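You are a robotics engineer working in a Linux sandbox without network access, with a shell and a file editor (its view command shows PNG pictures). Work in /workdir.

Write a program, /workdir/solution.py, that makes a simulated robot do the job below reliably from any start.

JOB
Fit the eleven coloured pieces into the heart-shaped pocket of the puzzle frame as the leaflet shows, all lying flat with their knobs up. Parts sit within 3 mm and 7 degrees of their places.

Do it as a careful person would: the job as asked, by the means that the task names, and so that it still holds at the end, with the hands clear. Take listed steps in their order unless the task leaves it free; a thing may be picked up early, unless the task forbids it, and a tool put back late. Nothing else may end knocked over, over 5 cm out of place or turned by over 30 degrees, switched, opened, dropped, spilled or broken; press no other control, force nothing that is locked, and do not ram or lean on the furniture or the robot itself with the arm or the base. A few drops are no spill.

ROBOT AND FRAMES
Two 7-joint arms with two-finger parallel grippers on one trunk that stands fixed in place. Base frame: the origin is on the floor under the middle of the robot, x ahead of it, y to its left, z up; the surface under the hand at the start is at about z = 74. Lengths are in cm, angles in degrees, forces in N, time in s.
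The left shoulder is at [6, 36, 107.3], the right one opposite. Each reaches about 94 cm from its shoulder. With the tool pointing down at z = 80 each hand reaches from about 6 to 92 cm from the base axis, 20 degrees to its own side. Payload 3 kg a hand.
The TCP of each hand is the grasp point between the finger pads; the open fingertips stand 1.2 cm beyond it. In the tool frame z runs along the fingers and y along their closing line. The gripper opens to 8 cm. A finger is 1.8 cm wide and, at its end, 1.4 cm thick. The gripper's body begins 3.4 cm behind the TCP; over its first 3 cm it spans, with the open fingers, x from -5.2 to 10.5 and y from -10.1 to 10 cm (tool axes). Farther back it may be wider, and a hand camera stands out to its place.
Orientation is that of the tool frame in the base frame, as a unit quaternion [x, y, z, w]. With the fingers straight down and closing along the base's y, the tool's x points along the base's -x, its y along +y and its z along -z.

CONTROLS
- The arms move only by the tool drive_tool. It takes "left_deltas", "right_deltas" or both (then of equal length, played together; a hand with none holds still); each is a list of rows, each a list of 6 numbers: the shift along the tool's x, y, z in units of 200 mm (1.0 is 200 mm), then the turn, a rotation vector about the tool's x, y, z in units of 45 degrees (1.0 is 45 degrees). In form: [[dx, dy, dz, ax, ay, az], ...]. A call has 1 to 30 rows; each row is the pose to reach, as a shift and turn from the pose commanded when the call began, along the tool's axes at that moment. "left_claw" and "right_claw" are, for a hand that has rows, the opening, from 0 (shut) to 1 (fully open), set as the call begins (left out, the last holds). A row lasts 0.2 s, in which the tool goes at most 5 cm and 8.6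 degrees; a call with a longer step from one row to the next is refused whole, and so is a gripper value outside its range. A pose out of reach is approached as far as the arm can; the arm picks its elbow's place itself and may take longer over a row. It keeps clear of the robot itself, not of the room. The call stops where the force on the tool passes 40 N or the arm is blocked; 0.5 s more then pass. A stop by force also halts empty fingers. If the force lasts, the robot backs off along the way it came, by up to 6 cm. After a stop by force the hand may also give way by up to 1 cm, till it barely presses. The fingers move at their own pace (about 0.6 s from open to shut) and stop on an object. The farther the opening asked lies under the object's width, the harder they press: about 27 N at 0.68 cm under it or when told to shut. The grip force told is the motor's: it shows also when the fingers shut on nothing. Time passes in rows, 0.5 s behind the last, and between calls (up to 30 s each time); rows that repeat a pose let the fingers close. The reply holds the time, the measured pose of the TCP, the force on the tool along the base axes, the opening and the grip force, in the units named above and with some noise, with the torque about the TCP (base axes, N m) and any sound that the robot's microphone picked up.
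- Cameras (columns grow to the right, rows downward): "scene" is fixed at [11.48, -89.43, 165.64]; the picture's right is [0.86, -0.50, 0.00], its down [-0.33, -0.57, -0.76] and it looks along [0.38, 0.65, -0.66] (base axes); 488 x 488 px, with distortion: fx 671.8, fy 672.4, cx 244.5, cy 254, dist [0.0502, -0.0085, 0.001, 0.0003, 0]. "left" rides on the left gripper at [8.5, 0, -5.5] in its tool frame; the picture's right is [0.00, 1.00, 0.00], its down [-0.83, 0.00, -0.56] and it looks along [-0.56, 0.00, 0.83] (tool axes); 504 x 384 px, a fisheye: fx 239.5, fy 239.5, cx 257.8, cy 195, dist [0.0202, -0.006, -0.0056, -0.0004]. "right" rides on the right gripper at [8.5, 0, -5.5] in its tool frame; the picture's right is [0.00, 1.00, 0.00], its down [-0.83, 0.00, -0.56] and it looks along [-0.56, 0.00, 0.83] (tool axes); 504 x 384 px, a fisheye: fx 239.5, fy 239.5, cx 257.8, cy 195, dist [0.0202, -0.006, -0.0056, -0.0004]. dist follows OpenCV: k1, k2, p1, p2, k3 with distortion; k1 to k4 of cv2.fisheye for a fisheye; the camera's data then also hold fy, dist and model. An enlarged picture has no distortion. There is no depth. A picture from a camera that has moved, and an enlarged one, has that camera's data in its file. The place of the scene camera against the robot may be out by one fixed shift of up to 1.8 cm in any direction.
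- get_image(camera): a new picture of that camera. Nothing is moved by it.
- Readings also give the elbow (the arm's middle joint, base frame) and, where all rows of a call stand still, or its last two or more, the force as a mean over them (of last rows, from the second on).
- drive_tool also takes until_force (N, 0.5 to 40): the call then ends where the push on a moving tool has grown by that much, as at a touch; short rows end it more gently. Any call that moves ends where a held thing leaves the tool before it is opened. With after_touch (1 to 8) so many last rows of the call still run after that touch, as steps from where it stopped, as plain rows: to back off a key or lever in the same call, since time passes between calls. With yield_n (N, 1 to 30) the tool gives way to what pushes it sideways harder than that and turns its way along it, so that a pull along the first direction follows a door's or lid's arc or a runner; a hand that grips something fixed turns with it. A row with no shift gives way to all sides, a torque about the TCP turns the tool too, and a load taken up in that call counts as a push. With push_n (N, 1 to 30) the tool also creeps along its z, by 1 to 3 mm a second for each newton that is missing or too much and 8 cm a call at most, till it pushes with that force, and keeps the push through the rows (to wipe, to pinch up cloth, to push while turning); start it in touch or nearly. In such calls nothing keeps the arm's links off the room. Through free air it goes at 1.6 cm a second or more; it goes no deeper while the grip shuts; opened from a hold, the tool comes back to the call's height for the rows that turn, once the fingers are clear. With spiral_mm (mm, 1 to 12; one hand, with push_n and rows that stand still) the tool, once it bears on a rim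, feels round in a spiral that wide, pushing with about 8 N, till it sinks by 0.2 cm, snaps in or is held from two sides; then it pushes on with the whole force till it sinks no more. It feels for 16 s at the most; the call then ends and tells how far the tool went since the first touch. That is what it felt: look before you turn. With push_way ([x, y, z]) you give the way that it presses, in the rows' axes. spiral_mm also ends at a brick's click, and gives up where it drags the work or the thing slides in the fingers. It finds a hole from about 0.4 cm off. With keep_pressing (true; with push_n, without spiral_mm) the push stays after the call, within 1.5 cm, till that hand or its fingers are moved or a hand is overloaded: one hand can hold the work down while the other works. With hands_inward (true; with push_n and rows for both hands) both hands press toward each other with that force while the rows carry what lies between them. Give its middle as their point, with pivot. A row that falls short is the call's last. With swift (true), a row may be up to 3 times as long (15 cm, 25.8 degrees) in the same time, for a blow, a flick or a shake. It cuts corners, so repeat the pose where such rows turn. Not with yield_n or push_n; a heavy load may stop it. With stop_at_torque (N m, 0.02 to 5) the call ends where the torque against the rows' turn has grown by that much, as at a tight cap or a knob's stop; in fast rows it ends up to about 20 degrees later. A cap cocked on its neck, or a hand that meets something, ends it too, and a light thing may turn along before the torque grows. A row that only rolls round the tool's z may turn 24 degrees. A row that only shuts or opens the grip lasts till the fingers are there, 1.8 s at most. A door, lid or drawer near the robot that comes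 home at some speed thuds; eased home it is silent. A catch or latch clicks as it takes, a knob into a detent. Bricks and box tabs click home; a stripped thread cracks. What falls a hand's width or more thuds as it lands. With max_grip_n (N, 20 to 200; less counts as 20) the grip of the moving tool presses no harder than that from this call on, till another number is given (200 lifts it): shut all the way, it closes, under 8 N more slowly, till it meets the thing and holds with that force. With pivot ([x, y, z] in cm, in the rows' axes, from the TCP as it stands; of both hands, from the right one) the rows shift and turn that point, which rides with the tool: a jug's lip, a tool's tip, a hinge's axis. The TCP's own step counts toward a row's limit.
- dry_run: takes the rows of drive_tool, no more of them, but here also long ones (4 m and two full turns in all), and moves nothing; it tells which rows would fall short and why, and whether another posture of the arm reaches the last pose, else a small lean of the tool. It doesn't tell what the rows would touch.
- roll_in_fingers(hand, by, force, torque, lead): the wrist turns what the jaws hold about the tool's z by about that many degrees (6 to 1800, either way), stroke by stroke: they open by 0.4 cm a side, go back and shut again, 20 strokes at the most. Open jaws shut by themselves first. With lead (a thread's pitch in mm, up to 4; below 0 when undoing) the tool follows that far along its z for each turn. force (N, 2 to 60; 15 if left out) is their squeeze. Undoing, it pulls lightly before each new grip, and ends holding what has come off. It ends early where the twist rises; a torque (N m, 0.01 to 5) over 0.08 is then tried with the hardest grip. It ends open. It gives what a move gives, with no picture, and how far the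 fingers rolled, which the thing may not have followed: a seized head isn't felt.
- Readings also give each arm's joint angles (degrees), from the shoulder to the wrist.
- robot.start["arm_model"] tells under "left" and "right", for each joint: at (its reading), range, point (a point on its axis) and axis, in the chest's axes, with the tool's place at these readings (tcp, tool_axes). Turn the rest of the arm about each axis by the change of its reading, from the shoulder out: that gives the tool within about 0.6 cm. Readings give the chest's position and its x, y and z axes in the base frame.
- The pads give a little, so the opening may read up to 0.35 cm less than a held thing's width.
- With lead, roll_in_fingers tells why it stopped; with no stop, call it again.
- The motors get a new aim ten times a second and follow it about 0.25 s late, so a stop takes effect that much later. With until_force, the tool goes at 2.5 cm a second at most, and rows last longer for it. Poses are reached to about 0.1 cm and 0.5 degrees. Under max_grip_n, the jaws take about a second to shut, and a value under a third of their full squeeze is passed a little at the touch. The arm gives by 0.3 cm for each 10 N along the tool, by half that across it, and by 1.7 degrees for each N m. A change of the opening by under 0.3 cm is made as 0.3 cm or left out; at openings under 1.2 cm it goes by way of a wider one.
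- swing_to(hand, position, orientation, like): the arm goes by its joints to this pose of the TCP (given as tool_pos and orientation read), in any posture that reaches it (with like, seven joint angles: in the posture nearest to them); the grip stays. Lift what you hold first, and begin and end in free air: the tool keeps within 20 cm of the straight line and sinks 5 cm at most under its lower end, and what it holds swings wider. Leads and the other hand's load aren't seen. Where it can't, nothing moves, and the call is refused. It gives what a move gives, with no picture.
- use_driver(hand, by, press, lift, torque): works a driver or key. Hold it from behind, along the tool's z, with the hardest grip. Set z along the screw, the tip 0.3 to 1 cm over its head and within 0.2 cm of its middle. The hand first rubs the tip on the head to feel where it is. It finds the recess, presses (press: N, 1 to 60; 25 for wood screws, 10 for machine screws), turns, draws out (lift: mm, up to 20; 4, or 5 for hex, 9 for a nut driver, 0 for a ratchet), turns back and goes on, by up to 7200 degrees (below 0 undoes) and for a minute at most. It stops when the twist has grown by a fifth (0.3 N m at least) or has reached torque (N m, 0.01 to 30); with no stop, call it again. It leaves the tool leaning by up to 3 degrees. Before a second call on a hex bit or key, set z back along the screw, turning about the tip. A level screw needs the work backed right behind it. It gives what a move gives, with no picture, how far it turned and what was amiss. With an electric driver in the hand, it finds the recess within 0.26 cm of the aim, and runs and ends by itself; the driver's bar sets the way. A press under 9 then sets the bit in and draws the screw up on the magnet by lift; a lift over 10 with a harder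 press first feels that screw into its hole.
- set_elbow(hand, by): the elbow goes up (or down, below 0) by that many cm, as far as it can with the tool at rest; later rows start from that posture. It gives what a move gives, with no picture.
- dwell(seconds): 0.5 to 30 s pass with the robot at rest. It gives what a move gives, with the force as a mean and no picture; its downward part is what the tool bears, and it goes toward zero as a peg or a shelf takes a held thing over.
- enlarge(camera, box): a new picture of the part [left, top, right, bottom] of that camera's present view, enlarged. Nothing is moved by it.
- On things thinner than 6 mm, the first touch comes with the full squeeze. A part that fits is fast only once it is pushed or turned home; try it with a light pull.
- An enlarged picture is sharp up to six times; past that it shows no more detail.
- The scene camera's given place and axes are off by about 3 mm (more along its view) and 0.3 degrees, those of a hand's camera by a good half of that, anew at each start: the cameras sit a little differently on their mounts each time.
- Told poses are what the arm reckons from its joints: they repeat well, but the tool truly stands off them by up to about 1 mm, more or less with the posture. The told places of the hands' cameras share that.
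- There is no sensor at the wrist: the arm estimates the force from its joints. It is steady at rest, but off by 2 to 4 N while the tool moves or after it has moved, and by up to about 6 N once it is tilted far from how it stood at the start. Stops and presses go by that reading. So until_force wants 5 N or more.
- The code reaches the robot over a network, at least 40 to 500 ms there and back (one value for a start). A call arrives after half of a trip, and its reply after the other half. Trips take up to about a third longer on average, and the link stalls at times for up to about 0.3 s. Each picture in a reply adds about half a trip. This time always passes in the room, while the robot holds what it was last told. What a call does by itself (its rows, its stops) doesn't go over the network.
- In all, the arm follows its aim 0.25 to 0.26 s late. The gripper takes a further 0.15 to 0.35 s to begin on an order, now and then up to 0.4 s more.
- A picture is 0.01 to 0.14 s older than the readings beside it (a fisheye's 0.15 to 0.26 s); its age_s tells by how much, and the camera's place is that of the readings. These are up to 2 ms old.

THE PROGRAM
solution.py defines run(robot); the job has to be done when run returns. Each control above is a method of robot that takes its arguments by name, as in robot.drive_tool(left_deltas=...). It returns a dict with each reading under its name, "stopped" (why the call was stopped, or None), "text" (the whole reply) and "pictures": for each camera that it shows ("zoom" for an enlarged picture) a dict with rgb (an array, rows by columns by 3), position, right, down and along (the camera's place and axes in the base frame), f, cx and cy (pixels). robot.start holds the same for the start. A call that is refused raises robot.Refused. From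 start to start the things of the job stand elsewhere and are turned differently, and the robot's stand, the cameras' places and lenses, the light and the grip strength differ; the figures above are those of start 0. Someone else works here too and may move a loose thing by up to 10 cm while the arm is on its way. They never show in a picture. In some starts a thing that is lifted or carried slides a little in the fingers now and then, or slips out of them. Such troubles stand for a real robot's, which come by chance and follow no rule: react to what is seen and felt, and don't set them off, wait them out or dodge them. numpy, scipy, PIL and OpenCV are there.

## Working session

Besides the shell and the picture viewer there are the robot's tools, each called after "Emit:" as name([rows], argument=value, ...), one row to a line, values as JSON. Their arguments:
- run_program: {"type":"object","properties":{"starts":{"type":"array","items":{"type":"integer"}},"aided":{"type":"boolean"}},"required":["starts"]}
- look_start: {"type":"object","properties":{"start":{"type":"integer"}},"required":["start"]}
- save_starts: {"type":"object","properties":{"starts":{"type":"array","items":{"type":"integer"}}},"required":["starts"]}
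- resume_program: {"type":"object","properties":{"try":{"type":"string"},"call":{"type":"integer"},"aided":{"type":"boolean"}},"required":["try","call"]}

Start 0 reads:
clock: 0.0
left_tool_pos: [49.39, 25.06, 99.87]
left_orientation: [0.0, 1.0, -0.001, 0.0]
left_ft_force: [0.0, 0.0, 0.0]
left_wrist_torque: [0.0, 0.0, 0.0]
left_grip_width: 7.99
left_grasp_force: 0.0
left_joint angles: [7.9, -11.6, 6.2, 143.2, 1.7, 48.3, 12.8]
left_elbow: [7.53, 34.89, 139.91]
right_tool_pos: [48.58, -20.89, 98.66]
right_orientation: [0.0, 1.0, 0.0, 0.0]
right_ft_force: [0.0, 0.0, 0.0]
right_wrist_torque: [0.0, 0.0, 0.0]
right_grip_width: 7.99
right_grasp_force: 0.0
right_joint angles: [13.9, -9.7, 5.7, 143.2, 1.3, 46.4, 18.6]
right_elbow: [8.49, -34.49, 139.81]
chest position: [-0.0, 0.03, 107.3]
chest axes: [[1.0, 0.0, 0.0], [0.0, 1.0, 0.0], [0.0, 0.0, 1.0]]
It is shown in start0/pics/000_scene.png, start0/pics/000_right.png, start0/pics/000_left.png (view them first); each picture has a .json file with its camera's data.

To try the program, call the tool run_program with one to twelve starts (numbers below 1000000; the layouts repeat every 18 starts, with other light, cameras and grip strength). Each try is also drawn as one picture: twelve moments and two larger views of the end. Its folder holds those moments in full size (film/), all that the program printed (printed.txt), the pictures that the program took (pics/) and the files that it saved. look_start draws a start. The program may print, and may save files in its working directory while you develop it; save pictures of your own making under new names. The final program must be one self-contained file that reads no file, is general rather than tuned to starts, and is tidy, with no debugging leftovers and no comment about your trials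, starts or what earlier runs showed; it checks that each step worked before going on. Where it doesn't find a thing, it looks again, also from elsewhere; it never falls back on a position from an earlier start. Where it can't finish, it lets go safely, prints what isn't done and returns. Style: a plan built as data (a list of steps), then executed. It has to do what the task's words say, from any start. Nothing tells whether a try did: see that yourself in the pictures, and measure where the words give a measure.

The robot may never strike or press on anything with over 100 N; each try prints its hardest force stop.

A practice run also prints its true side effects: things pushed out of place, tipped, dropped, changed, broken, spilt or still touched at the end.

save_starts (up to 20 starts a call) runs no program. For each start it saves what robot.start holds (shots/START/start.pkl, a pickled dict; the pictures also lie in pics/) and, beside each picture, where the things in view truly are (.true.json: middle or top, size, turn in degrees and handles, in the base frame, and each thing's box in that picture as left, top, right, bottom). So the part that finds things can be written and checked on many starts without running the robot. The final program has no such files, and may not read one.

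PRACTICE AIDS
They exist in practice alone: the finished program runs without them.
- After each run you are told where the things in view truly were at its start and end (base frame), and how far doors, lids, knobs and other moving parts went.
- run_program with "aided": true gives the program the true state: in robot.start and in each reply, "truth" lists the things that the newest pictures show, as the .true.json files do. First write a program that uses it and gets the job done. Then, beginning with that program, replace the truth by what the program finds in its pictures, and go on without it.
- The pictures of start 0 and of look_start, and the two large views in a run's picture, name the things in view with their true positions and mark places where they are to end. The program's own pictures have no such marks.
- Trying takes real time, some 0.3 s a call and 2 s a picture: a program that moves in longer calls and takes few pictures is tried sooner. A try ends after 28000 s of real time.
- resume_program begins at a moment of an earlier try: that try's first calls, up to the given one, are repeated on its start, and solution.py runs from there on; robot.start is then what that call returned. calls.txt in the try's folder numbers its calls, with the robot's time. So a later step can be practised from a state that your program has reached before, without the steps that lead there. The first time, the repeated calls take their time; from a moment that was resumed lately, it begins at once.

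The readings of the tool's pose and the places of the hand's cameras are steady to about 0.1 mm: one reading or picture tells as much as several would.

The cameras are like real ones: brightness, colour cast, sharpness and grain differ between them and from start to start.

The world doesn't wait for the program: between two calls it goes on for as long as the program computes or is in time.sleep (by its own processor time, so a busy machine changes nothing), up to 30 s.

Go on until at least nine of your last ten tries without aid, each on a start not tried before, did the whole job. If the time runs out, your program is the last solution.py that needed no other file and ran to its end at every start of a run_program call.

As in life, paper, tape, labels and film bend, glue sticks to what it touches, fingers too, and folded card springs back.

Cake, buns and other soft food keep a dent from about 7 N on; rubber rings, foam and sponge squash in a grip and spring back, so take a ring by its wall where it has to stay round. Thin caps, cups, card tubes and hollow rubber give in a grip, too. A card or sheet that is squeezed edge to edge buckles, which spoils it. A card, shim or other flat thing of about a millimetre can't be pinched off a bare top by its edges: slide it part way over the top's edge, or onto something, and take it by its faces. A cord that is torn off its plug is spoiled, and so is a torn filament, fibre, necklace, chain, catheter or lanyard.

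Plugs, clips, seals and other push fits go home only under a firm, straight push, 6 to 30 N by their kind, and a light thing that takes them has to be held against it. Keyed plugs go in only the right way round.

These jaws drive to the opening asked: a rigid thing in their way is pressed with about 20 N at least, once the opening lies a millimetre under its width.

```bash
cd /workdir; ls -laR . | head -50; cat start0/pics/*.json; nproc; free -g; python3 -c "import cv2, numpy, scipy; print(cv2.__version__, numpy.__version__, scipy.__version__)"; python3 --version
```

```text
.:
total 16
drwxr-xr-x  4 agent agent 4096 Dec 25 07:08 .
drwxr-xr-x 22 root  root  4096 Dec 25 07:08 ..
drwxr-xr-x  2 agent agent 4096 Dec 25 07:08 pics
drwxr-xr-x  3 agent agent 4096 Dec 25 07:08 start0

./pics:
total 8
drwxr-xr-x 2 agent agent 4096 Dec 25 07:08 .
drwxr-xr-x 4 agent agent 4096 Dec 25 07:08 ..

./start0:
total 12
drwxr-xr-x 3 agent agent 4096 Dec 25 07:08 .
drwxr-xr-x 4 agent agent 4096 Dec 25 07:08 ..
drwxr-xr-x 2 agent agent 4096 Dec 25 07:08 pics

./start0/pics:
total 944
drwxr-xr-x 2 agent agent   4096 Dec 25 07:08 .
drwxr-xr-x 3 agent agent   4096 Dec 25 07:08 ..
-rw-r--r-- 1 agent agent    267 Jan  1  1970 000_left.json
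-rw-r--r-- 1 agent agent 278302 Jan  1  1970 000_left.png
-rw-r--r-- 1 agent agent    269 Jan  1  1970 000_right.json
-rw-r--r-- 1 agent agent 306897 Jan  1  1970 000_right.png
-rw-r--r-- 1 agent agent    274 Jan  1  1970 000_scene.json
-rw-r--r-- 1 agent agent 357456 Jan  1  1970 000_scene.png
{"position": [40.91, 25.05, 105.33], "right": [0.0012, 1.0, 0.0], "down": [0.8258, -0.001, 0.5639], "along": [0.5639, -0.0007, -0.8258], "f": 239.5, "cx": 257.8, "cy": 195.0, "fy": 239.5, "dist": [0.0202, -0.006, -0.0056, -0.0004], "model": "fisheye", "age_s": 0.224}{"position": [40.02, -20.85, 104.27], "right": [0.0004, 1.0, 0.0009], "down": [0.826, -0.0008, 0.5636], "along": [0.5636, 0.0005, -0.826], "f": 239.5, "cx": 257.8, "cy": 195.0, "fy": 239.5, "dist": [0.0202, -0.006, -0.0056, -0.0004], "model": "fisheye", "age_s": 0.225}{"position": [11.48, -89.43, 165.64], "right": [0.8644, -0.5028, 0.0], "down": [-0.3296, -0.5666, -0.7552], "along": [0.3797, 0.6528, -0.6555], "f": 671.8, "cx": 244.5, "cy": 254.0, "fy": 672.4, "dist": [0.0502, -0.0085, 0.001, 0.0003, 0], "model": "radial", "age_s": 0.106}2
               total        used        free      shared  buff/cache   available
Mem:               3           0           3           0           0           3
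Swap:              0           0           0
4.12.0 2.3.5 1.16.1
Python 3.13.15
```

View /workdir/start0/pics/000_scene.png

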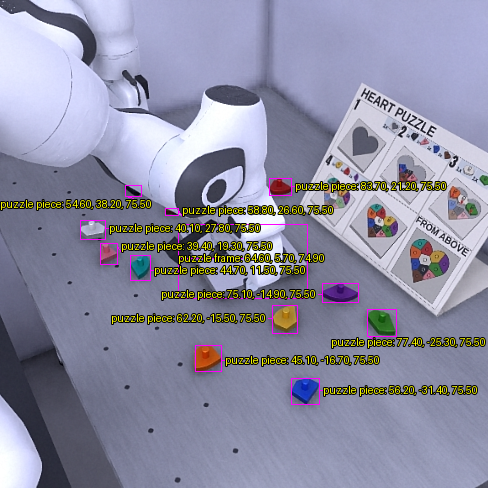

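View /workdir/start0/pics/000_right.png

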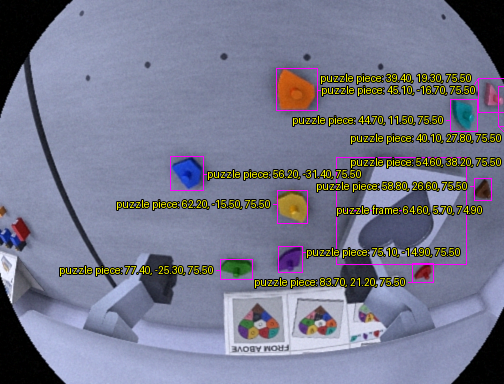

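View /workdir/start0/pics/000_left.png

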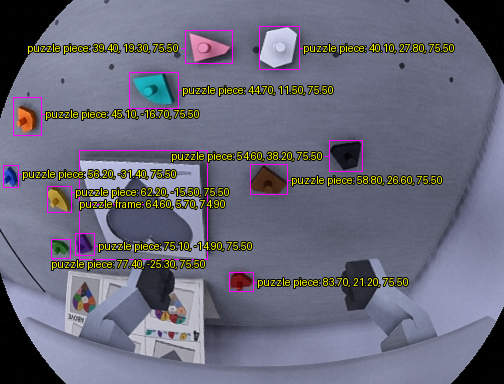

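Emit:
save_starts(starts=[0,1,2,3,4,5,6,7,8,9,10,11,12,13,14,15,16,17])

```text
shots/0: start.pkl, pics/000_scene.true.json, pics/000_right.true.json, pics/000_left.true.json
shots/1: start.pkl, pics/000_scene.true.json, pics/000_right.true.json, pics/000_left.true.json
shots/2: start.pkl, pics/000_scene.true.json, pics/000_right.true.json, pics/000_left.true.json
shots/3: start.pkl, pics/000_scene.true.json, pics/000_right.true.json, pics/000_left.true.json
shots/4: start.pkl, pics/000_scene.true.json, pics/000_right.true.json, pics/000_left.true.json
shots/5: start.pkl, pics/000_scene.true.json, pics/000_right.true.json, pics/000_left.true.json
shots/6: start.pkl, pics/000_scene.true.json, pics/000_right.true.json, pics/000_left.true.json
shots/7: start.pkl, pics/000_scene.true.json, pics/000_right.true.json, pics/000_left.true.json
shots/8: start.pkl, pics/000_scene.true.json, pics/000_right.true.json, pics/000_left.true.json
shots/9: start.pkl, pics/000_scene.true.json, pics/000_right.true.json, pics/000_left.true.json
shots/10: start.pkl, pics/000_scene.true.json, pics/000_right.true.json, pics/000_left.true.json
shots/11: start.pkl, pics/000_scene.true.json, pics/000_right.true.json, pics/000_left.true.json
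shots/12: start.pkl, pics/000_scene.true.json, pics/000_right.true.json, pics/000_left.true.json
shots/13: start.pkl, pics/000_scene.true.json, pics/000_right.true.json, pics/000_left.true.json
shots/14: start.pkl, pics/000_scene.true.json, pics/000_right.true.json, pics/000_left.true.json
shots/15: start.pkl, pics/000_scene.true.json, pics/000_right.true.json, pics/000_left.true.json
shots/16: start.pkl, pics/000_scene.true.json, pics/000_right.true.json, pics/000_left.true.json
shots/17: start.pkl, pics/000_scene.true.json, pics/000_right.true.json, pics/000_left.true.json
```

Emit:
look_start(start=1)

```text
clock: 0.0
left_tool_pos: [60.89, 22.33, 98.33]
left_orientation: [-0.001, 1.0, 0.0, 0.001]
left_ft_force: [0.0, 0.0, 0.0]
left_wrist_torque: [0.0, 0.0, 0.0]
left_grip_width: 7.99
left_grasp_force: 0.0
left_joint angles: [9.2, 8.8, 5.0, 121.0, -1.0, 50.2, 14.7]
left_elbow: [18.7, 33.19, 137.29]
right_tool_pos: [47.48, -21.8, 103.41]
right_orientation: [0.0, 1.0, 0.0, 0.0]
right_ft_force: [0.0, 0.0, 0.0]
right_wrist_torque: [0.0, 0.0, 0.0]
right_grip_width: 7.99
right_grasp_force: 0.1
right_joint angles: [10.8, -16.4, 7.8, 142.1, 2.7, 54.2, 16.8]
right_elbow: [4.69, -35.09, 139.92]
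chest position: [0.01, 0.0, 107.29]
chest axes: [[1.0, 0.0004, 0.0], [-0.0004, 1.0, 0.0], [0.0, 0.0, 1.0]]
pictures: runs/002_start1/pics/000_scene.png, runs/002_start1/pics/000_right.png, runs/002_start1/pics/000_left.png
```

```bash
cd /workdir; ls shots/0 shots/0/pics; python3 -c "
import json
for c in ['scene']:
    d=json.load(open(f'shots/0/pics/000_{c}.true.json'))
    print(json.dumps(d)[:6000])
"; python3 -c "
import pickle
d=pickle.load(open('shots/0/start.pkl','rb'))
for k,v in d.items():
    if k=='pictures':
        for c,p in v.items(): print(c,{a:(b if a!='rgb' else b.shape) for a,b in p.items()})
    else: print(k,':',v)
"
```

```text
shots/0:
pics
start.pkl

shots/0/pics:
000_left.json
000_left.png
000_left.true.json
000_right.json
000_right.png
000_right.true.json
000_scene.json
000_scene.png
000_scene.true.json
{"time_s": 0.0, "things": [{"name": "puzzle frame", "centre": [64.6, 5.7, 74.9], "size": [21.2, 19.8, 1.9], "yaw": -95.0, "tilt": 0, "foot_top_z": [74.0, 75.9], "box": [178, 224, 307, 298]}, {"name": "puzzle piece", "centre": [83.7, 21.2, 75.5], "size": [4.4, 5.1, 3.0], "yaw": -160.0, "tilt": 0, "foot_top_z": [74.0, 77.0], "box": [269, 178, 291, 195]}, {"name": "puzzle piece", "centre": [62.2, -15.5, 75.5], "size": [4.7, 5.7, 3.0], "yaw": -19.0, "tilt": 0, "foot_top_z": [74.0, 77.0], "box": [272, 305, 297, 333]}, {"name": "puzzle piece", "centre": [44.7, 11.5, 75.5], "size": [4.7, 4.6, 3.0], "yaw": -172.0, "tilt": 0, "foot_top_z": [74.0, 77.0], "box": [130, 255, 150, 280]}, {"name": "puzzle piece", "centre": [75.1, -14.9, 75.5], "size": [4.3, 6.3, 3.0], "yaw": -150.0, "tilt": 0, "foot_top_z": [74.0, 77.0], "box": [322, 283, 358, 302]}, {"name": "puzzle piece", "centre": [45.1, -16.7, 75.5], "size": [5.2, 4.8, 3.0], "yaw": 58.0, "tilt": 0, "foot_top_z":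 [74.0, 77.0], "box": [195, 345, 221, 371]}, {"name": "puzzle piece", "centre": [77.4, -25.3, 75.5], "size": [6.3, 4.5, 3.0], "yaw": -84.0, "tilt": 0, "foot_top_z": [74.0, 77.0], "box": [367, 309, 396, 336]}, {"name": "puzzle piece", "centre": [40.1, 27.8, 75.5], "size": [5.3, 4.5, 3.0], "yaw": 147.0, "tilt": 0, "foot_top_z": [74.0, 77.0], "box": [80, 220, 105, 239]}, {"name": "puzzle piece", "centre": [56.2, -31.4, 75.5], "size": [4.5, 5.0, 3.0], "yaw": 75.0, "tilt": 0, "foot_top_z": [74.0, 77.0], "box": [291, 378, 319, 404]}, {"name": "puzzle piece", "centre": [39.4, 19.3, 75.5], "size": [4.2, 4.8, 3.0], "yaw": -161.0, "tilt": 0, "foot_top_z": [74.0, 77.0], "box": [100, 243, 117, 264]}, {"name": "puzzle piece", "centre": [54.6, 38.2, 75.5], "size": [4.0, 4.8, 3.0], "yaw": -162.0, "tilt": 0, "foot_top_z": [74.0, 77.0], "box": [125, 185, 141, 196]}, {"name": "puzzle piece", "centre": [58.8, 26.6, 75.5], "size": [5.6, 4.8, 3.0], "yaw": -81.0, "tilt": 0, "foot_top_z": [74.0, 77.0], "box": [165, 208, 178, 215]}]}
stopped : None
text : clock: 0.0
left_tool_pos: [49.39, 25.06, 99.87]
left_orientation: [0.0, 1.0, -0.001, 0.0]
left_ft_force: [0.0, 0.0, 0.0]
left_wrist_torque: [0.0, 0.0, 0.0]
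left_grip_width: 7.99
left_grasp_force: 0.0
left_joint angles: [7.9, -11.6, 6.2, 143.2, 1.7, 48.3, 12.8]
left_elbow: [7.53, 34.89, 139.91]
right_tool_pos: [48.58, -20.89, 98.66]
right_orientation: [0.0, 1.0, 0.0, 0.0]
right_ft_force: [0.0, 0.0, 0.0]
right_wrist_torque: [0.0, 0.0, 0.0]
right_grip_width: 7.99
right_grasp_force: 0.0
right_joint angles: [13.9, -9.7, 5.7, 143.2, 1.3, 46.4, 18.6]
right_elbow: [8.49, -34.49, 139.81]
chest position: [-0.0, 0.03, 107.3]
chest axes: [[1.0, 0.0, 0.0], [0.0, 1.0, 0.0], [0.0, 0.0, 1.0]]
clock : 0.0
left_tool_pos : [49.39, 25.06, 99.87]
left_orientation : [0.0, 1.0, -0.001, 0.0]
left_ft_force : [0.0, 0.0, 0.0]
left_wrist_torque : [0.0, 0.0, 0.0]
left_grip_width : 7.99
left_grasp_force : 0.0
left_joint angles : [7.9, -11.6, 6.2, 143.2, 1.7, 48.3, 12.8]
left_elbow : [7.53, 34.89, 139.91]
right_tool_pos : [48.58, -20.89, 98.66]
right_orientation : [0.0, 1.0, 0.0, 0.0]
right_ft_force : [0.0, 0.0, 0.0]
right_wrist_torque : [0.0, 0.0, 0.0]
right_grip_width : 7.99
right_grasp_force : 0.0
right_joint angles : [13.9, -9.7, 5.7, 143.2, 1.3, 46.4, 18.6]
right_elbow : [8.49, -34.49, 139.81]
chest position : [-0.0, 0.03, 107.3]
chest axes : [[1.0, 0.0, 0.0], [0.0, 1.0, 0.0], [0.0, 0.0, 1.0]]
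scene {'position': array([ 11.48, -89.43, 165.64]), 'right': array([ 0.8644, -0.5028,  0.    ]), 'down': array([-0.3296, -0.5666, -0.7552]), 'along': array([ 0.3797,  0.6528, -0.6555]), 'f': 671.8, 'cx': 244.5, 'cy': 254.0, 'fy': 672.4, 'dist': array([ 0.0502, -0.0085,  0.001 ,  0.0003,  0.    ]), 'model': 'radial', 'age_s': 0.106, 'rgb': (488, 488, 3)}
right {'position': array([ 40.02, -20.85, 104.27]), 'right': array([4.e-04, 1.e+00, 9.e-04]), 'down': array([ 8.260e-01, -8.000e-04,  5.636e-01]), 'along': array([ 5.636e-01,  5.000e-04, -8.260e-01]), 'f': 239.5, 'cx': 257.8, 'cy': 195.0, 'fy': 239.5, 'dist': array([ 0.0202, -0.006 , -0.0056, -0.0004]), 'model': 'fisheye', 'age_s': 0.225, 'rgb': (384, 504, 3)}
left {'position': array([ 40.91,  25.05, 105.33]), 'right': array([0.0012, 1.    , 0.    ]), 'down': array([ 0.8258, -0.001 ,  0.5639]), 'along': array([ 5.639e-01, -7.000e-04, -8.258e-01]), 'f': 239.5, 'cx': 257.8, 'cy': 195.0, 'fy': 239.5, 'dist': array([ 0.0202, -0.006 , -0.0056, -0.0004]), 'model': 'fisheye', 'age_s': 0.224, 'rgb': (384, 504, 3)}
arm_model : {'left': {'at': [7.94, -11.65, 6.17, 143.19, 1.73, 48.35, 12.81], 'range': [[-164.0, 164.0], [-99.0, 99.0], [-164.0, 164.0], [6.0, 174.0], [-164.0, 164.0], [-33.0, 179.0], [-209.0, 119.0]], 'point': [[6.0, 36.0, 0.0], [6.0, 36.0, 0.0], [-0.32, 36.88, 30.95], [7.52, 34.89, 32.61], [40.79, 27.04, 13.28], [40.79, 27.04, 13.28], [49.38, 25.08, 2.58]], 'axis': [[0.0, 0.0, -1.0], [0.1381, 0.9904, 0.0], [0.1999, -0.0279, -0.9794], [0.2415, 0.9702, 0.0217], [-0.729, 0.1666, 0.6639], [0.2221, 0.975, -0.0009], [-0.0007, 0.001, 1.0]], 'slides': [False, False, False, False, False, False, False], 'tcp': [49.39, 25.06, -7.42], 'tool_axes': [[-1.0, 0.0005, -0.0007], [0.0005, 1.0, -0.001], [0.0007, -0.001, -1.0]]}, 'right':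 {'at': [13.89, -9.65, 5.65, 143.19, 1.3, 46.4, 18.56], 'range': [[-164.0, 164.0], [-99.0, 99.0], [-164.0, 164.0], [6.0, 174.0], [-164.0, 164.0], [-33.0, 179.0], [-209.0, 119.0]], 'point': [[6.0, -36.0, 0.0], [6.0, -36.0, 0.0], [0.86, -37.27, 31.15], [8.52, -34.54, 32.53], [40.22, -23.7, 12.03], [40.22, -23.7, 12.03], [48.57, -20.9, 1.34]], 'axis': [[0.0, 0.0, 1.0], [-0.24, 0.9708, 0.0], [-0.1628, -0.0402, 0.9858], [-0.3331, 0.9427, -0.0165], [0.6868, 0.2306, -0.6893], [-0.3183, 0.948, -0.0001], [0.0004, 0.0001, -1.0]], 'slides': [False, False, False, False, False, False, False], 'tcp': [48.57, -20.9, -8.66], 'tool_axes': [[-1.0, 0.0, -0.0004], [0.0, 1.0, 0.0001], [0.0004, 0.0001, -1.0]]}}
```

View /workdir/runs/002_start1/pics/000_scene.png

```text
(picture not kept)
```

```bash
cd /workdir; mkdir -p dev; cat > dev/mont.py <<'E'
import pickle, numpy as np, cv2, json
ims=[]
for s in range(18):
    d=pickle.load(open(f'shots/{s}/start.pkl','rb'))
    im=d['pictures']['scene']['rgb'].copy()
    cv2.putText(im,str(s),(5,25),0,0.9,(255,255,0),2)
    ims.append(im)
    th={}
    for c in ['scene','left','right']:
        for t in json.load(open(f'shots/{s}/pics/000_{c}.true.json'))['things']:
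            th[(t['name'],tuple(t['centre']))]=t
    print('---',s,d['left_tool_pos'],d['right_tool_pos'],d['pictures']['scene']['position'],d['pictures']['scene']['f'],d['pictures']['left']['f'],d['chest position'])
    for t in th.values():
        if t['name']!='puzzle piece': print('   ',t['name'],t['centre'],t['size'],t['yaw'],t.get('tilt'),t.get('foot_top_z'))
    print('    ',sorted([(tuple(t['size'][:2]),tuple(t['centre'][:2])) for t in th.values() if t['name']=='puzzle piece']))
for k in range(2):
    m=np.vstack([np.hstack(ims[k*9+r*3:k*9+r*3+3]) for r in range(3)])
    cv2.imwrite(f'dev/m{k}.png',m[...,::-1])
E
python3 dev/mont.py
```

```text
--- 0 [49.39, 25.06, 99.87] [48.58, -20.89, 98.66] [ 11.48 -89.43 165.64] 671.8 239.5 [-0.0, 0.03, 107.3]
    puzzle frame [64.6, 5.7, 74.9] [21.2, 19.8, 1.9] -95.0 0 [74.0, 75.9]
     [((4.0, 4.8), (54.6, 38.2)), ((4.2, 4.8), (39.4, 19.3)), ((4.3, 6.3), (75.1, -14.9)), ((4.4, 5.1), (83.7, 21.2)), ((4.5, 5.0), (56.2, -31.4)), ((4.7, 4.6), (44.7, 11.5)), ((4.7, 5.7), (62.2, -15.5)), ((5.2, 4.8), (45.1, -16.7)), ((5.3, 4.5), (40.1, 27.8)), ((5.6, 4.8), (58.8, 26.6)), ((6.3, 4.5), (77.4, -25.3))]
--- 1 [60.89, 22.33, 98.33] [47.48, -21.8, 103.41] [ 22.42 -37.65 207.25] 671.8 239.5 [0.01, 0.0, 107.29]
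    puzzle frame [66.7, -0.3, 74.9] [21.2, 19.8, 1.9] -91.0 0 [74.0, 75.9]
    leaflet [93.5, 0.7, 87.3] [42.0, 19.3, 26.5] -89.0 0 [74.0, 100.5]
     [((4.0, 4.8), (39.4, 27.9)), ((4.2, 4.8), (75.2, 34.3)), ((4.3, 6.3), (69.7, -36.5)), ((4.4, 5.1), (62.8, 30.3)), ((4.5, 5.0), (48.4, -23.5)), ((4.7, 4.6), (51.0, 1.3)), ((4.7, 5.7), (76.0, -22.7)), ((5.2, 4.8), (57.9, -39.7)), ((5.3, 4.5), (66.5, 20.1)), ((5.6, 4.8), (75.5, 19.3)), ((6.3, 4.5), (62.5, -23.7))]
--- 2 [47.17, 28.64, 102.96] [59.9, -18.49, 98.26] [ 46.69  27.4  184.13] 358.7 239.5 [0.01, -0.01, 107.31]
    puzzle frame [72.9, -2.6, 74.9] [21.2, 19.8, 1.9] -73.0 0 [74.0, 75.9]
     [((4.0, 4.8), (72.6, 25.6)), ((4.2, 4.8), (47.3, 32.5)), ((4.3, 6.3), (45.5, -26.5)), ((4.4, 5.1), (70.3, 35.0)), ((4.5, 5.0), (53.7, -9.3)), ((4.7, 4.6), (58.0, 42.0)), ((4.7, 5.7), (73.9, -27.7)), ((5.2, 4.8), (78.7, -20.5)), ((5.3, 4.5), (68.1, 18.6)), ((5.6, 4.8), (86.4, 31.3)), ((6.3, 4.5), (76.3, -41.8))]
--- 3 [57.16, 28.92, 101.97] [63.84, -22.57, 101.92] [ 29.47  -5.32 180.17] 422.6 239.5 [-0.0, -0.01, 107.3]
    puzzle frame [65.6, 5.1, 74.9] [21.2, 19.8, 1.9] -94.0 0 [74.0, 75.9]
    leaflet [94.7, 4.1, 87.3] [42.0, 19.3, 26.5] -93.0 0 [74.0, 100.5]
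     [((4.0, 4.8), (61.8, 31.0)), ((4.2, 4.8), (48.1, 23.3)), ((4.3, 6.3), (48.7, -12.1)), ((4.4, 5.1), (72.6, 25.9)), ((4.5, 5.0), (74.0, -25.5)), ((4.7, 4.6), (44.5, 5.5)), ((4.7, 5.7), (59.3, -23.1)), ((5.2, 4.8), (85.1, -23.9)), ((5.3, 4.5), (86.3, 34.8)), ((5.6, 4.8), (75.1, 37.6)), ((6.3, 4.5), (45.6, -32.0))]
--- 4 [52.81, 19.88, 104.32] [55.81, -30.16, 107.66] [ 42.82  -0.47 181.7 ] 527.3 239.5 [-0.0, 0.01, 107.31]
    puzzle frame [69.5, -8.8, 74.9] [21.2, 19.8, 1.9] -74.0 0 [74.0, 75.9]
     [((4.0, 4.8), (80.4, 29.9)), ((4.2, 4.8), (51.7, 24.5)), ((4.3, 6.3), (63.0, -39.4)), ((4.4, 5.1), (73.7, 11.5)), ((4.5, 5.0), (60.4, -26.0)), ((4.7, 4.6), (61.7, 10.8)), ((4.7, 5.7), (75.4, -36.0)), ((5.2, 4.8), (48.5, -33.8)), ((5.3, 4.5), (50.1, 6.6)), ((5.6, 4.8), (47.4, 16.4)), ((6.3, 4.5), (47.2, -24.0))]
--- 5 [53.84, 16.92, 100.22] [62.78, -22.16, 105.03] [ 33.42 -48.43 211.18] 671.8 239.5 [0.02, 0.01, 107.31]
    puzzle frame [69.4, -8.6, 74.9] [21.2, 19.8, 1.9] -91.0 0 [74.0, 75.9]
     [((4.0, 4.8), (70.2, 23.2)), ((4.2, 4.8), (84.8, 4.1)), ((4.3, 6.3), (75.9, -38.5)), ((4.4, 5.1), (86.0, 17.5)), ((4.5, 5.0), (61.0, -41.3)), ((4.7, 4.6), (66.8, 31.5)), ((4.7, 5.7), (74.8, -50.7)), ((5.2, 4.8), (84.6, -31.0)), ((5.3, 4.5), (72.6, 12.3)), ((5.6, 4.8), (50.9, 7.5)), ((6.3, 4.5), (56.6, -31.0))]
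--- 6 [64.63, 26.79, 100.48] [58.97, -25.08, 105.01] [  24.75 -105.33  150.04] 671.8 239.5 [0.01, -0.02, 107.31]
    puzzle frame [75.6, -10.1, 74.9] [21.2, 19.8, 1.9] -90.0 0 [74.0, 75.9]
     [((4.0, 4.8), (85.6, 21.4)), ((4.2, 4.8), (63.6, 24.3)), ((4.3, 6.3), (76.0, -30.0)), ((4.4, 5.1), (90.3, 12.0)), ((4.5, 5.0), (66.1, -41.1)), ((4.7, 4.6), (76.7, 18.3)), ((4.7, 5.7), (75.3, -40.9)), ((5.2, 4.8), (84.9, -37.0)), ((5.3, 4.5), (63.0, 9.6)), ((5.6, 4.8), (75.1, 31.1)), ((6.3, 4.5), (64.5, -28.3))]
--- 7 [43.79, 31.2, 101.44] [47.84, -8.02, 103.43] [ 42.33  -5.67 183.73] 460.2 239.5 [-0.0, 0.03, 107.28]
    puzzle frame [71.4, 4.3, 74.9] [21.2, 19.8, 1.9] -97.0 0 [74.0, 75.9]
     [((4.0, 4.8), (55.9, 41.5)), ((4.2, 4.8), (81.8, 43.8)), ((4.3, 6.3), (75.6, -34.8)), ((4.4, 5.1), (74.8, 25.8)), ((4.5, 5.0), (51.5, 0.7)), ((4.7, 4.6), (43.4, 20.5)), ((4.7, 5.7), (70.9, -22.8)), ((5.2, 4.8), (53.8, -28.2)), ((5.3, 4.5), (94.2, 27.9)), ((5.6, 4.8), (59.7, 29.1)), ((6.3, 4.5), (59.8, -18.0))]
--- 8 [51.94, 24.89, 102.98] [61.69, -20.74, 100.29] [ 43.56  21.81 179.19] 386.7 239.5 [-0.0, 0.01, 107.31]
    puzzle frame [69.7, 2.0, 74.9] [21.2, 19.8, 1.9] -104.0 0 [74.0, 75.9]
    leaflet [97.2, -2.4, 87.3] [42.0, 19.3, 26.5] -91.0 0 [74.0, 100.5]
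     [((4.0, 4.8), (84.5, 38.4)), ((4.2, 4.8), (55.4, 39.1)), ((4.3, 6.3), (77.5, -16.4)), ((4.4, 5.1), (73.4, 24.8)), ((4.5, 5.0), (43.8, -26.8)), ((4.7, 4.6), (51.5, 21.3)), ((4.7, 5.7), (60.8, -21.1)), ((5.2, 4.8), (56.5, -28.9)), ((5.3, 4.5), (65.7, 37.3)), ((5.6, 4.8), (89.3, 24.2)), ((6.3, 4.5), (78.3, -25.8))]
--- 9 [52.79, 31.6, 108.69] [50.8, -13.45, 98.57] [ 24.69 -19.84 176.04] 443.0 239.5 [0.01, -0.01, 107.3]
    puzzle frame [62.3, -0.3, 74.9] [21.2, 19.8, 1.9] 88.0 0 [74.0, 75.9]
     [((4.0, 4.8), (58.7, 24.8)), ((4.2, 4.8), (79.6, 8.4)), ((4.3, 6.3), (66.7, -38.7)), ((4.4, 5.1), (84.1, 26.8)), ((4.5, 5.0), (57.5, -22.6)), ((4.7, 4.6), (59.9, 37.4)), ((4.7, 5.7), (79.6, -30.7)), ((5.2, 4.8), (78.7, -22.4)), ((5.3, 4.5), (42.6, 25.4)), ((5.6, 4.8), (71.6, 33.1)), ((6.3, 4.5), (42.9, -12.8))]
--- 10 [67.12, 17.45, 103.37] [61.84, -24.77, 108.58] [ 25.12 -74.84 157.7 ] 502.2 239.5 [-0.01, -0.01, 107.3]
    puzzle frame [68.6, -2.6, 74.9] [21.2, 19.8, 1.9] -179.0 0 [74.0, 75.9]
    leaflet [93.4, -20.1, 87.3] [42.0, 19.3, 26.5] -87.0 0 [74.0, 100.5]
     [((4.0, 4.8), (68.3, 25.3)), ((4.2, 4.8), (57.8, 26.9)), ((4.3, 6.3), (66.4, -22.0)), ((4.4, 5.1), (75.2, 17.5)), ((4.5, 5.0), (41.6, -31.5)), ((4.7, 4.6), (54.2, 12.5)), ((4.7, 5.7), (77.2, -39.0)), ((5.2, 4.8), (60.2, -34.5)), ((5.3, 4.5), (85.8, 10.5)), ((5.6, 4.8), (85.8, 18.5)), ((6.3, 4.5), (49.2, -50.8))]
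--- 11 [54.78, 24.36, 99.89] [53.01, -20.0, 108.45] [ 46.56  14.35 183.43] 480.2 239.5 [0.0, -0.01, 107.31]
    puzzle frame [76.8, -2.5, 74.9] [21.2, 19.8, 1.9] -93.0 0 [74.0, 75.9]
     [((4.0, 4.8), (68.1, 34.6)), ((4.2, 4.8), (54.3, 18.5)), ((4.3, 6.3), (65.7, -20.5)), ((4.4, 5.1), (83.0, 21.9)), ((4.5, 5.0), (62.6, -31.8)), ((4.7, 4.6), (63.2, 14.7)), ((4.7, 5.7), (74.6, -36.9)), ((5.2, 4.8), (75.9, -25.0)), ((5.3, 4.5), (73.6, 23.1)), ((5.6, 4.8), (92.9, 35.6)), ((6.3, 4.5), (54.3, -14.3))]
--- 12 [63.13, 20.33, 105.75] [59.15, -32.13, 106.82] [ 45.49  -5.44 182.18] 497.7 239.5 [-0.0, 0.0, 107.3]
    puzzle frame [68.2, -6.5, 74.9] [21.2, 19.8, 1.9] -90.0 0 [74.0, 75.9]
     [((4.0, 4.8), (51.0, 3.2)), ((4.2, 4.8), (56.3, 24.0)), ((4.3, 6.3), (77.8, -24.6)), ((4.4, 5.1), (73.9, 10.4)), ((4.5, 5.0), (75.4, -44.0)), ((4.7, 4.6), (79.2, 17.5)), ((4.7, 5.7), (74.8, -34.0)), ((5.2, 4.8), (83.2, -36.6)), ((5.3, 4.5), (62.7, 35.5)), ((5.6, 4.8), (89.7, 27.1)), ((6.3, 4.5), (58.4, -29.2))]
--- 13 [46.33, 22.88, 101.77] [50.24, -21.12, 107.2] [ 36.07  15.95 184.41] 397.5 239.5 [0.0, -0.01, 107.29]
    puzzle frame [75.3, 6.2, 74.9] [21.2, 19.8, 1.9] -88.0 0 [74.0, 75.9]
     [((4.0, 4.8), (81.3, 45.0)), ((4.2, 4.8), (71.5, 24.2)), ((4.3, 6.3), (75.2, -12.6)), ((4.4, 5.1), (73.6, 40.1)), ((4.5, 5.0), (51.8, -10.4)), ((4.7, 4.6), (53.4, 15.5)), ((4.7, 5.7), (87.4, -11.6)), ((5.2, 4.8), (74.4, -29.1)), ((5.3, 4.5), (75.1, 32.2)), ((5.6, 4.8), (61.2, 40.5)), ((6.3, 4.5), (50.5, -29.6))]
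--- 14 [54.23, 16.09, 107.53] [47.63, -24.4, 100.95] [ 25.96 -40.08 215.14] 671.8 239.5 [-0.01, 0.01, 107.3]
    puzzle frame [69.3, -12.0, 74.9] [21.2, 19.8, 1.9] -77.0 0 [74.0, 75.9]
     [((4.0, 4.8), (77.2, 33.7)), ((4.2, 4.8), (74.1, 16.6)), ((4.3, 6.3), (71.9, -30.0)), ((4.4, 5.1), (75.8, 5.5)), ((4.5, 5.0), (86.5, -40.9)), ((4.7, 4.6), (83.0, 10.3)), ((4.7, 5.7), (57.0, -44.5)), ((5.2, 4.8), (81.7, -29.7)), ((5.3, 4.5), (61.3, 32.8)), ((5.6, 4.8), (43.8, 21.1)), ((6.3, 4.5), (49.1, -28.4))]
--- 15 [65.82, 16.35, 98.53] [58.36, -28.08, 100.61] [ 41.54 -37.57 181.37] 467.1 239.5 [-0.01, 0.03, 107.3]
    puzzle frame [69.4, -11.4, 74.9] [21.2, 19.8, 1.9] -73.0 0 [74.0, 75.9]
    leaflet [96.1, -6.3, 87.3] [42.0, 19.3, 26.5] -86.0 0 [74.0, 100.5]
     [((4.0, 4.8), (64.4, 6.3)), ((4.2, 4.8), (55.4, 26.1)), ((4.3, 6.3), (41.6, -21.4)), ((4.4, 5.1), (78.0, 8.5)), ((4.5, 5.0), (70.4, -30.1)), ((4.7, 4.6), (46.1, 8.7)), ((4.7, 5.7), (72.2, -47.7)), ((5.2, 4.8), (83.3, -40.5)), ((5.3, 4.5), (77.1, 27.9)), ((5.6, 4.8), (77.3, 18.2)), ((6.3, 4.5), (42.2, -37.3))]
--- 16 [67.4, 17.33, 99.19] [57.59, -33.81, 105.36] [ 40.77  -6.92 176.09] 558.7 239.5 [0.02, -0.0, 107.3]
    puzzle frame [63.9, -10.9, 74.9] [21.2, 19.8, 1.9] -92.0 0 [74.0, 75.9]
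    leaflet [94.7, -11.2, 87.3] [42.0, 19.3, 26.5] -86.0 0 [74.0, 100.5]
     [((4.0, 4.8), (77.9, 13.2)), ((4.2, 4.8), (57.0, 20.0)), ((4.3, 6.3), (70.0, -31.1)), ((4.4, 5.1), (92.4, 18.7)), ((4.5, 5.0), (41.5, -34.7)), ((4.7, 4.6), (56.1, 5.4)), ((4.7, 5.7), (80.0, -38.6)), ((5.2, 4.8), (78.1, -30.1)), ((5.3, 4.5), (47.6, -2.8)), ((5.6, 4.8), (64.8, 9.6)), ((6.3, 4.5), (59.7, -34.7))]
--- 17 [55.72, 13.29, 100.93] [42.5, -31.95, 99.79] [ 29.57  33.15 211.12] 671.8 239.5 [-0.0, 0.02, 107.3]
    puzzle frame [64.4, -7.2, 74.9] [21.2, 19.8, 1.9] -81.0 0 [74.0, 75.9]
     [((4.0, 4.8), (74.6, 14.7)), ((4.2, 4.8), (57.9, 9.3)), ((4.3, 6.3), (63.8, -45.3)), ((4.4, 5.1), (52.3, 17.6)), ((4.5, 5.0), (52.9, -29.2)), ((4.7, 4.6), (43.5, -13.1)), ((4.7, 5.7), (44.0, -40.2)), ((5.2, 4.8), (77.5, -31.7)), ((5.3, 4.5), (54.8, 26.3)), ((5.6, 4.8), (74.2, 32.3)), ((6.3, 4.5), (60.6, -27.5))]
```

View /workdir/dev/m0.png

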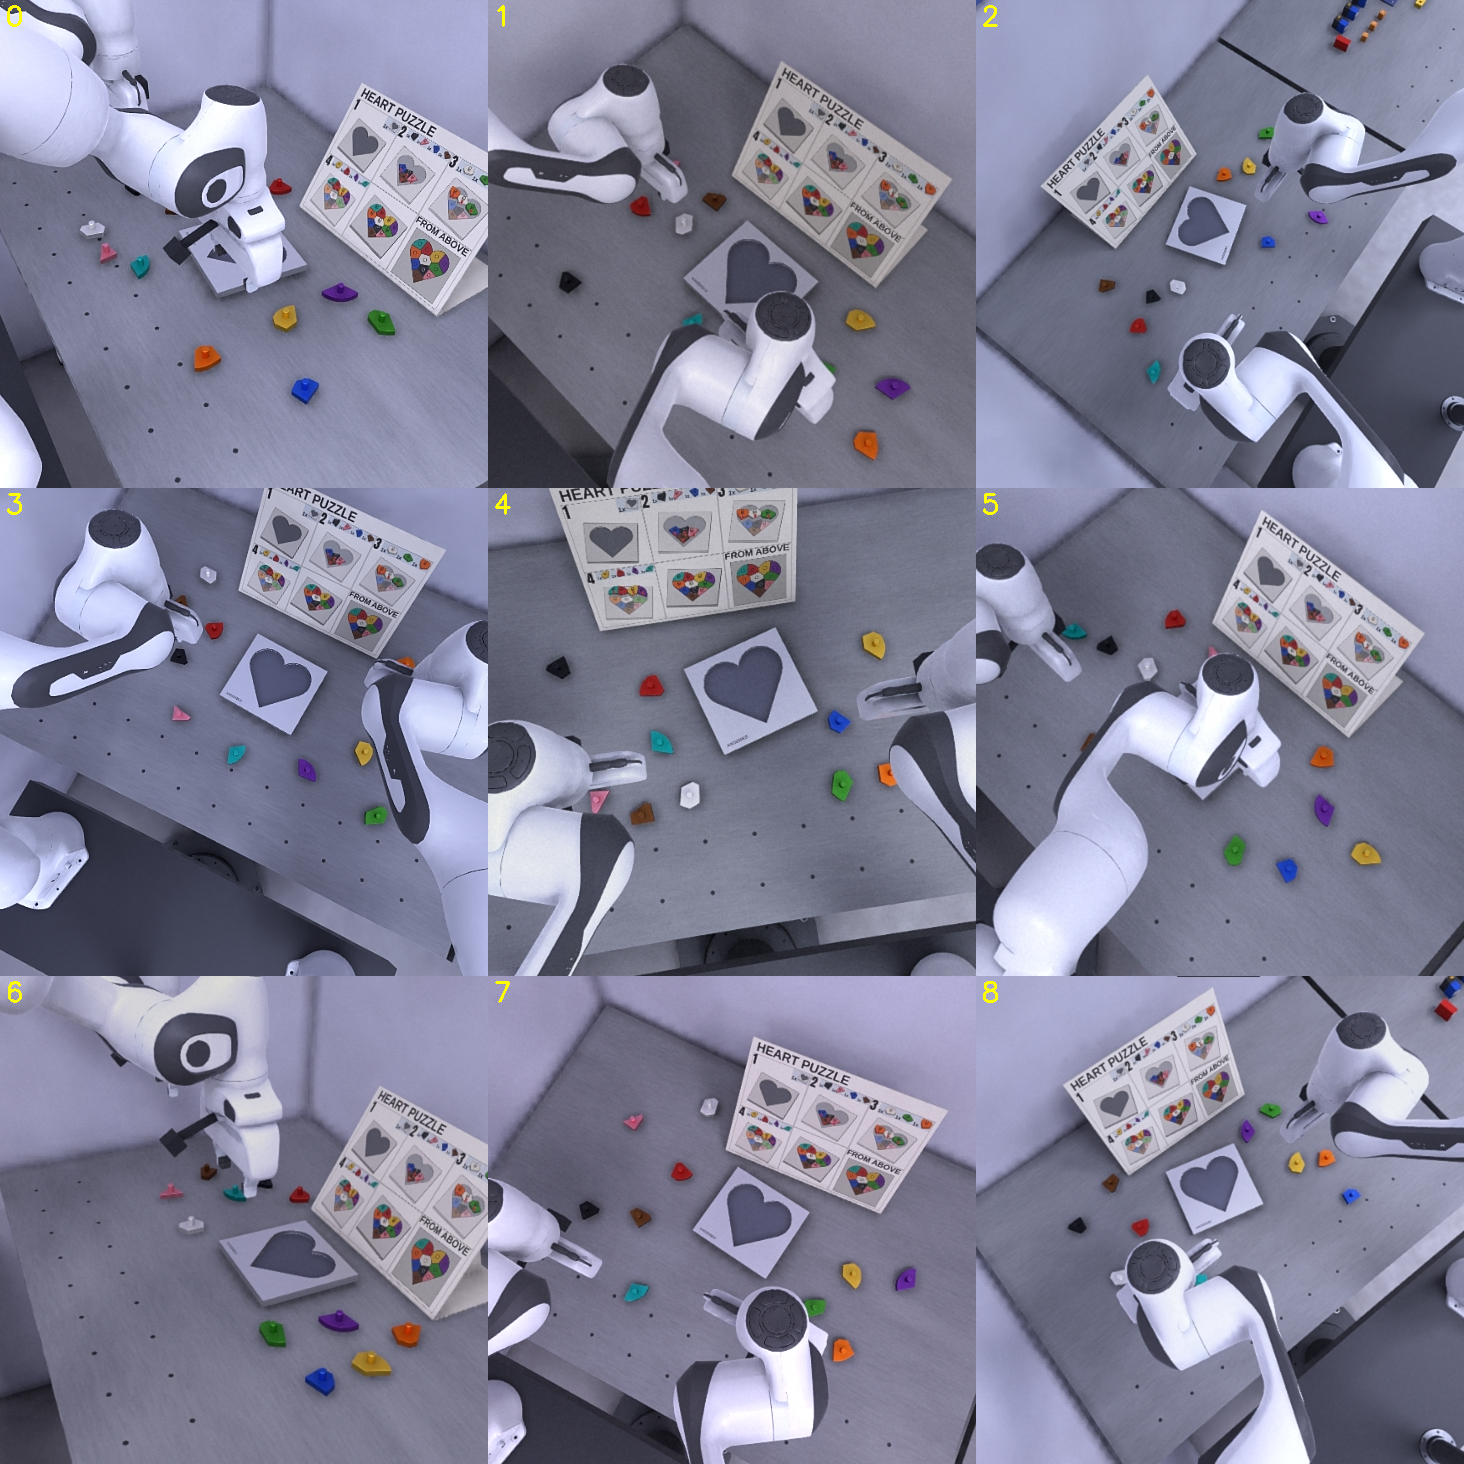

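View /workdir/dev/m1.png

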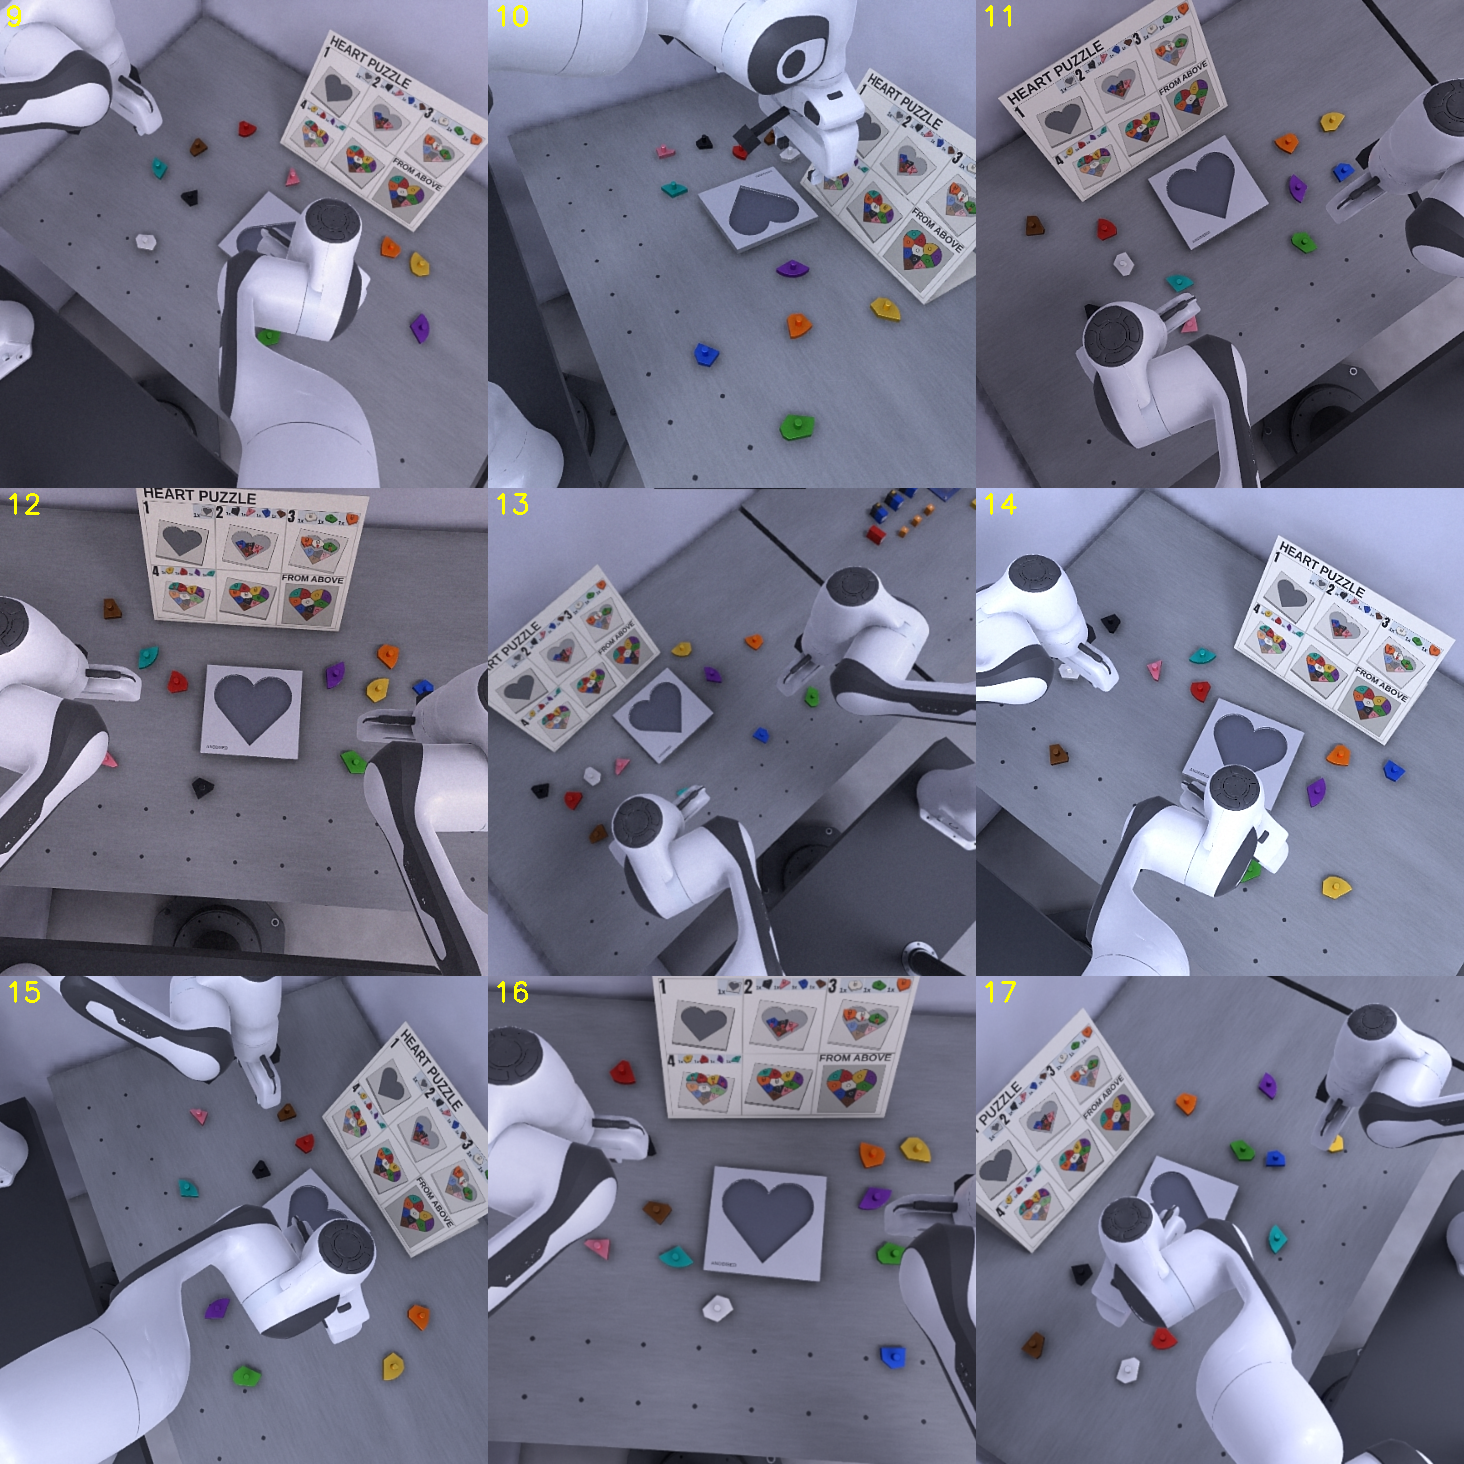

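```bash
cd /workdir; cat > solution.py <<'E'
import numpy as np, time
def run(robot):
    r=robot.enlarge(camera='scene',box=[175,0,435,135])
    print(r['text']); print({k:(v if k!='rgb' else v.shape) for k,v in r['pictures']['zoom'].items()})
    r=robot.enlarge(camera='scene',box=[320,50,405,135])
    print({k:(v if k!='rgb' else v.shape) for k,v in r['pictures']['zoom'].items()})
    r=robot.enlarge(camera='scene',box=[255,0,345,70])
    r=robot.enlarge(camera='scene',box=[335,0,425,70])
    r=robot.enlarge(camera='scene',box=[180,60,270,135])
    r=robot.enlarge(camera='scene',box=[210,170,345,305])
    r=robot.enlarge(camera='left',box=[200,100,284,164])
    print(r['text']); print({k:(v if k!='rgb' else v.shape) for k,v in r['pictures']['zoom'].items()})
    r=robot.enlarge(camera='left',box=[100,50,300,150])
    print(r['text']); print({k:(v if k!='rgb' else v.shape) for k,v in r['pictures']['zoom'].items()})
    r=robot.drive_tool(left_deltas=[[0,0,-0.1,0,0,0],[0,0,-0.2,0,0,0]])
    print(r['text']); print(r.keys()); print(r['pictures'].keys())
    r=robot.drive_tool(right_deltas=[[0,0,-0.1,0,0,0],[0,0,-0.2,0,0,0]],right_claw=0.3)
    print(r['text']); print(r.keys()); print(r['pictures'].keys())
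    r=robot.dry_run(right_deltas=[[0,0,0,0,0,2],[0,0,0,0,0,4],[0,0,0,0,0,5]])
    print(r)
    r=robot.dwell(seconds=0.5)
    print(r)
    r=robot.get_image(camera='right')
    print(r['text'],r.keys())
    print([a for a in dir(robot) if not a.startswith('__')])
E
```

```text
(no output)
```

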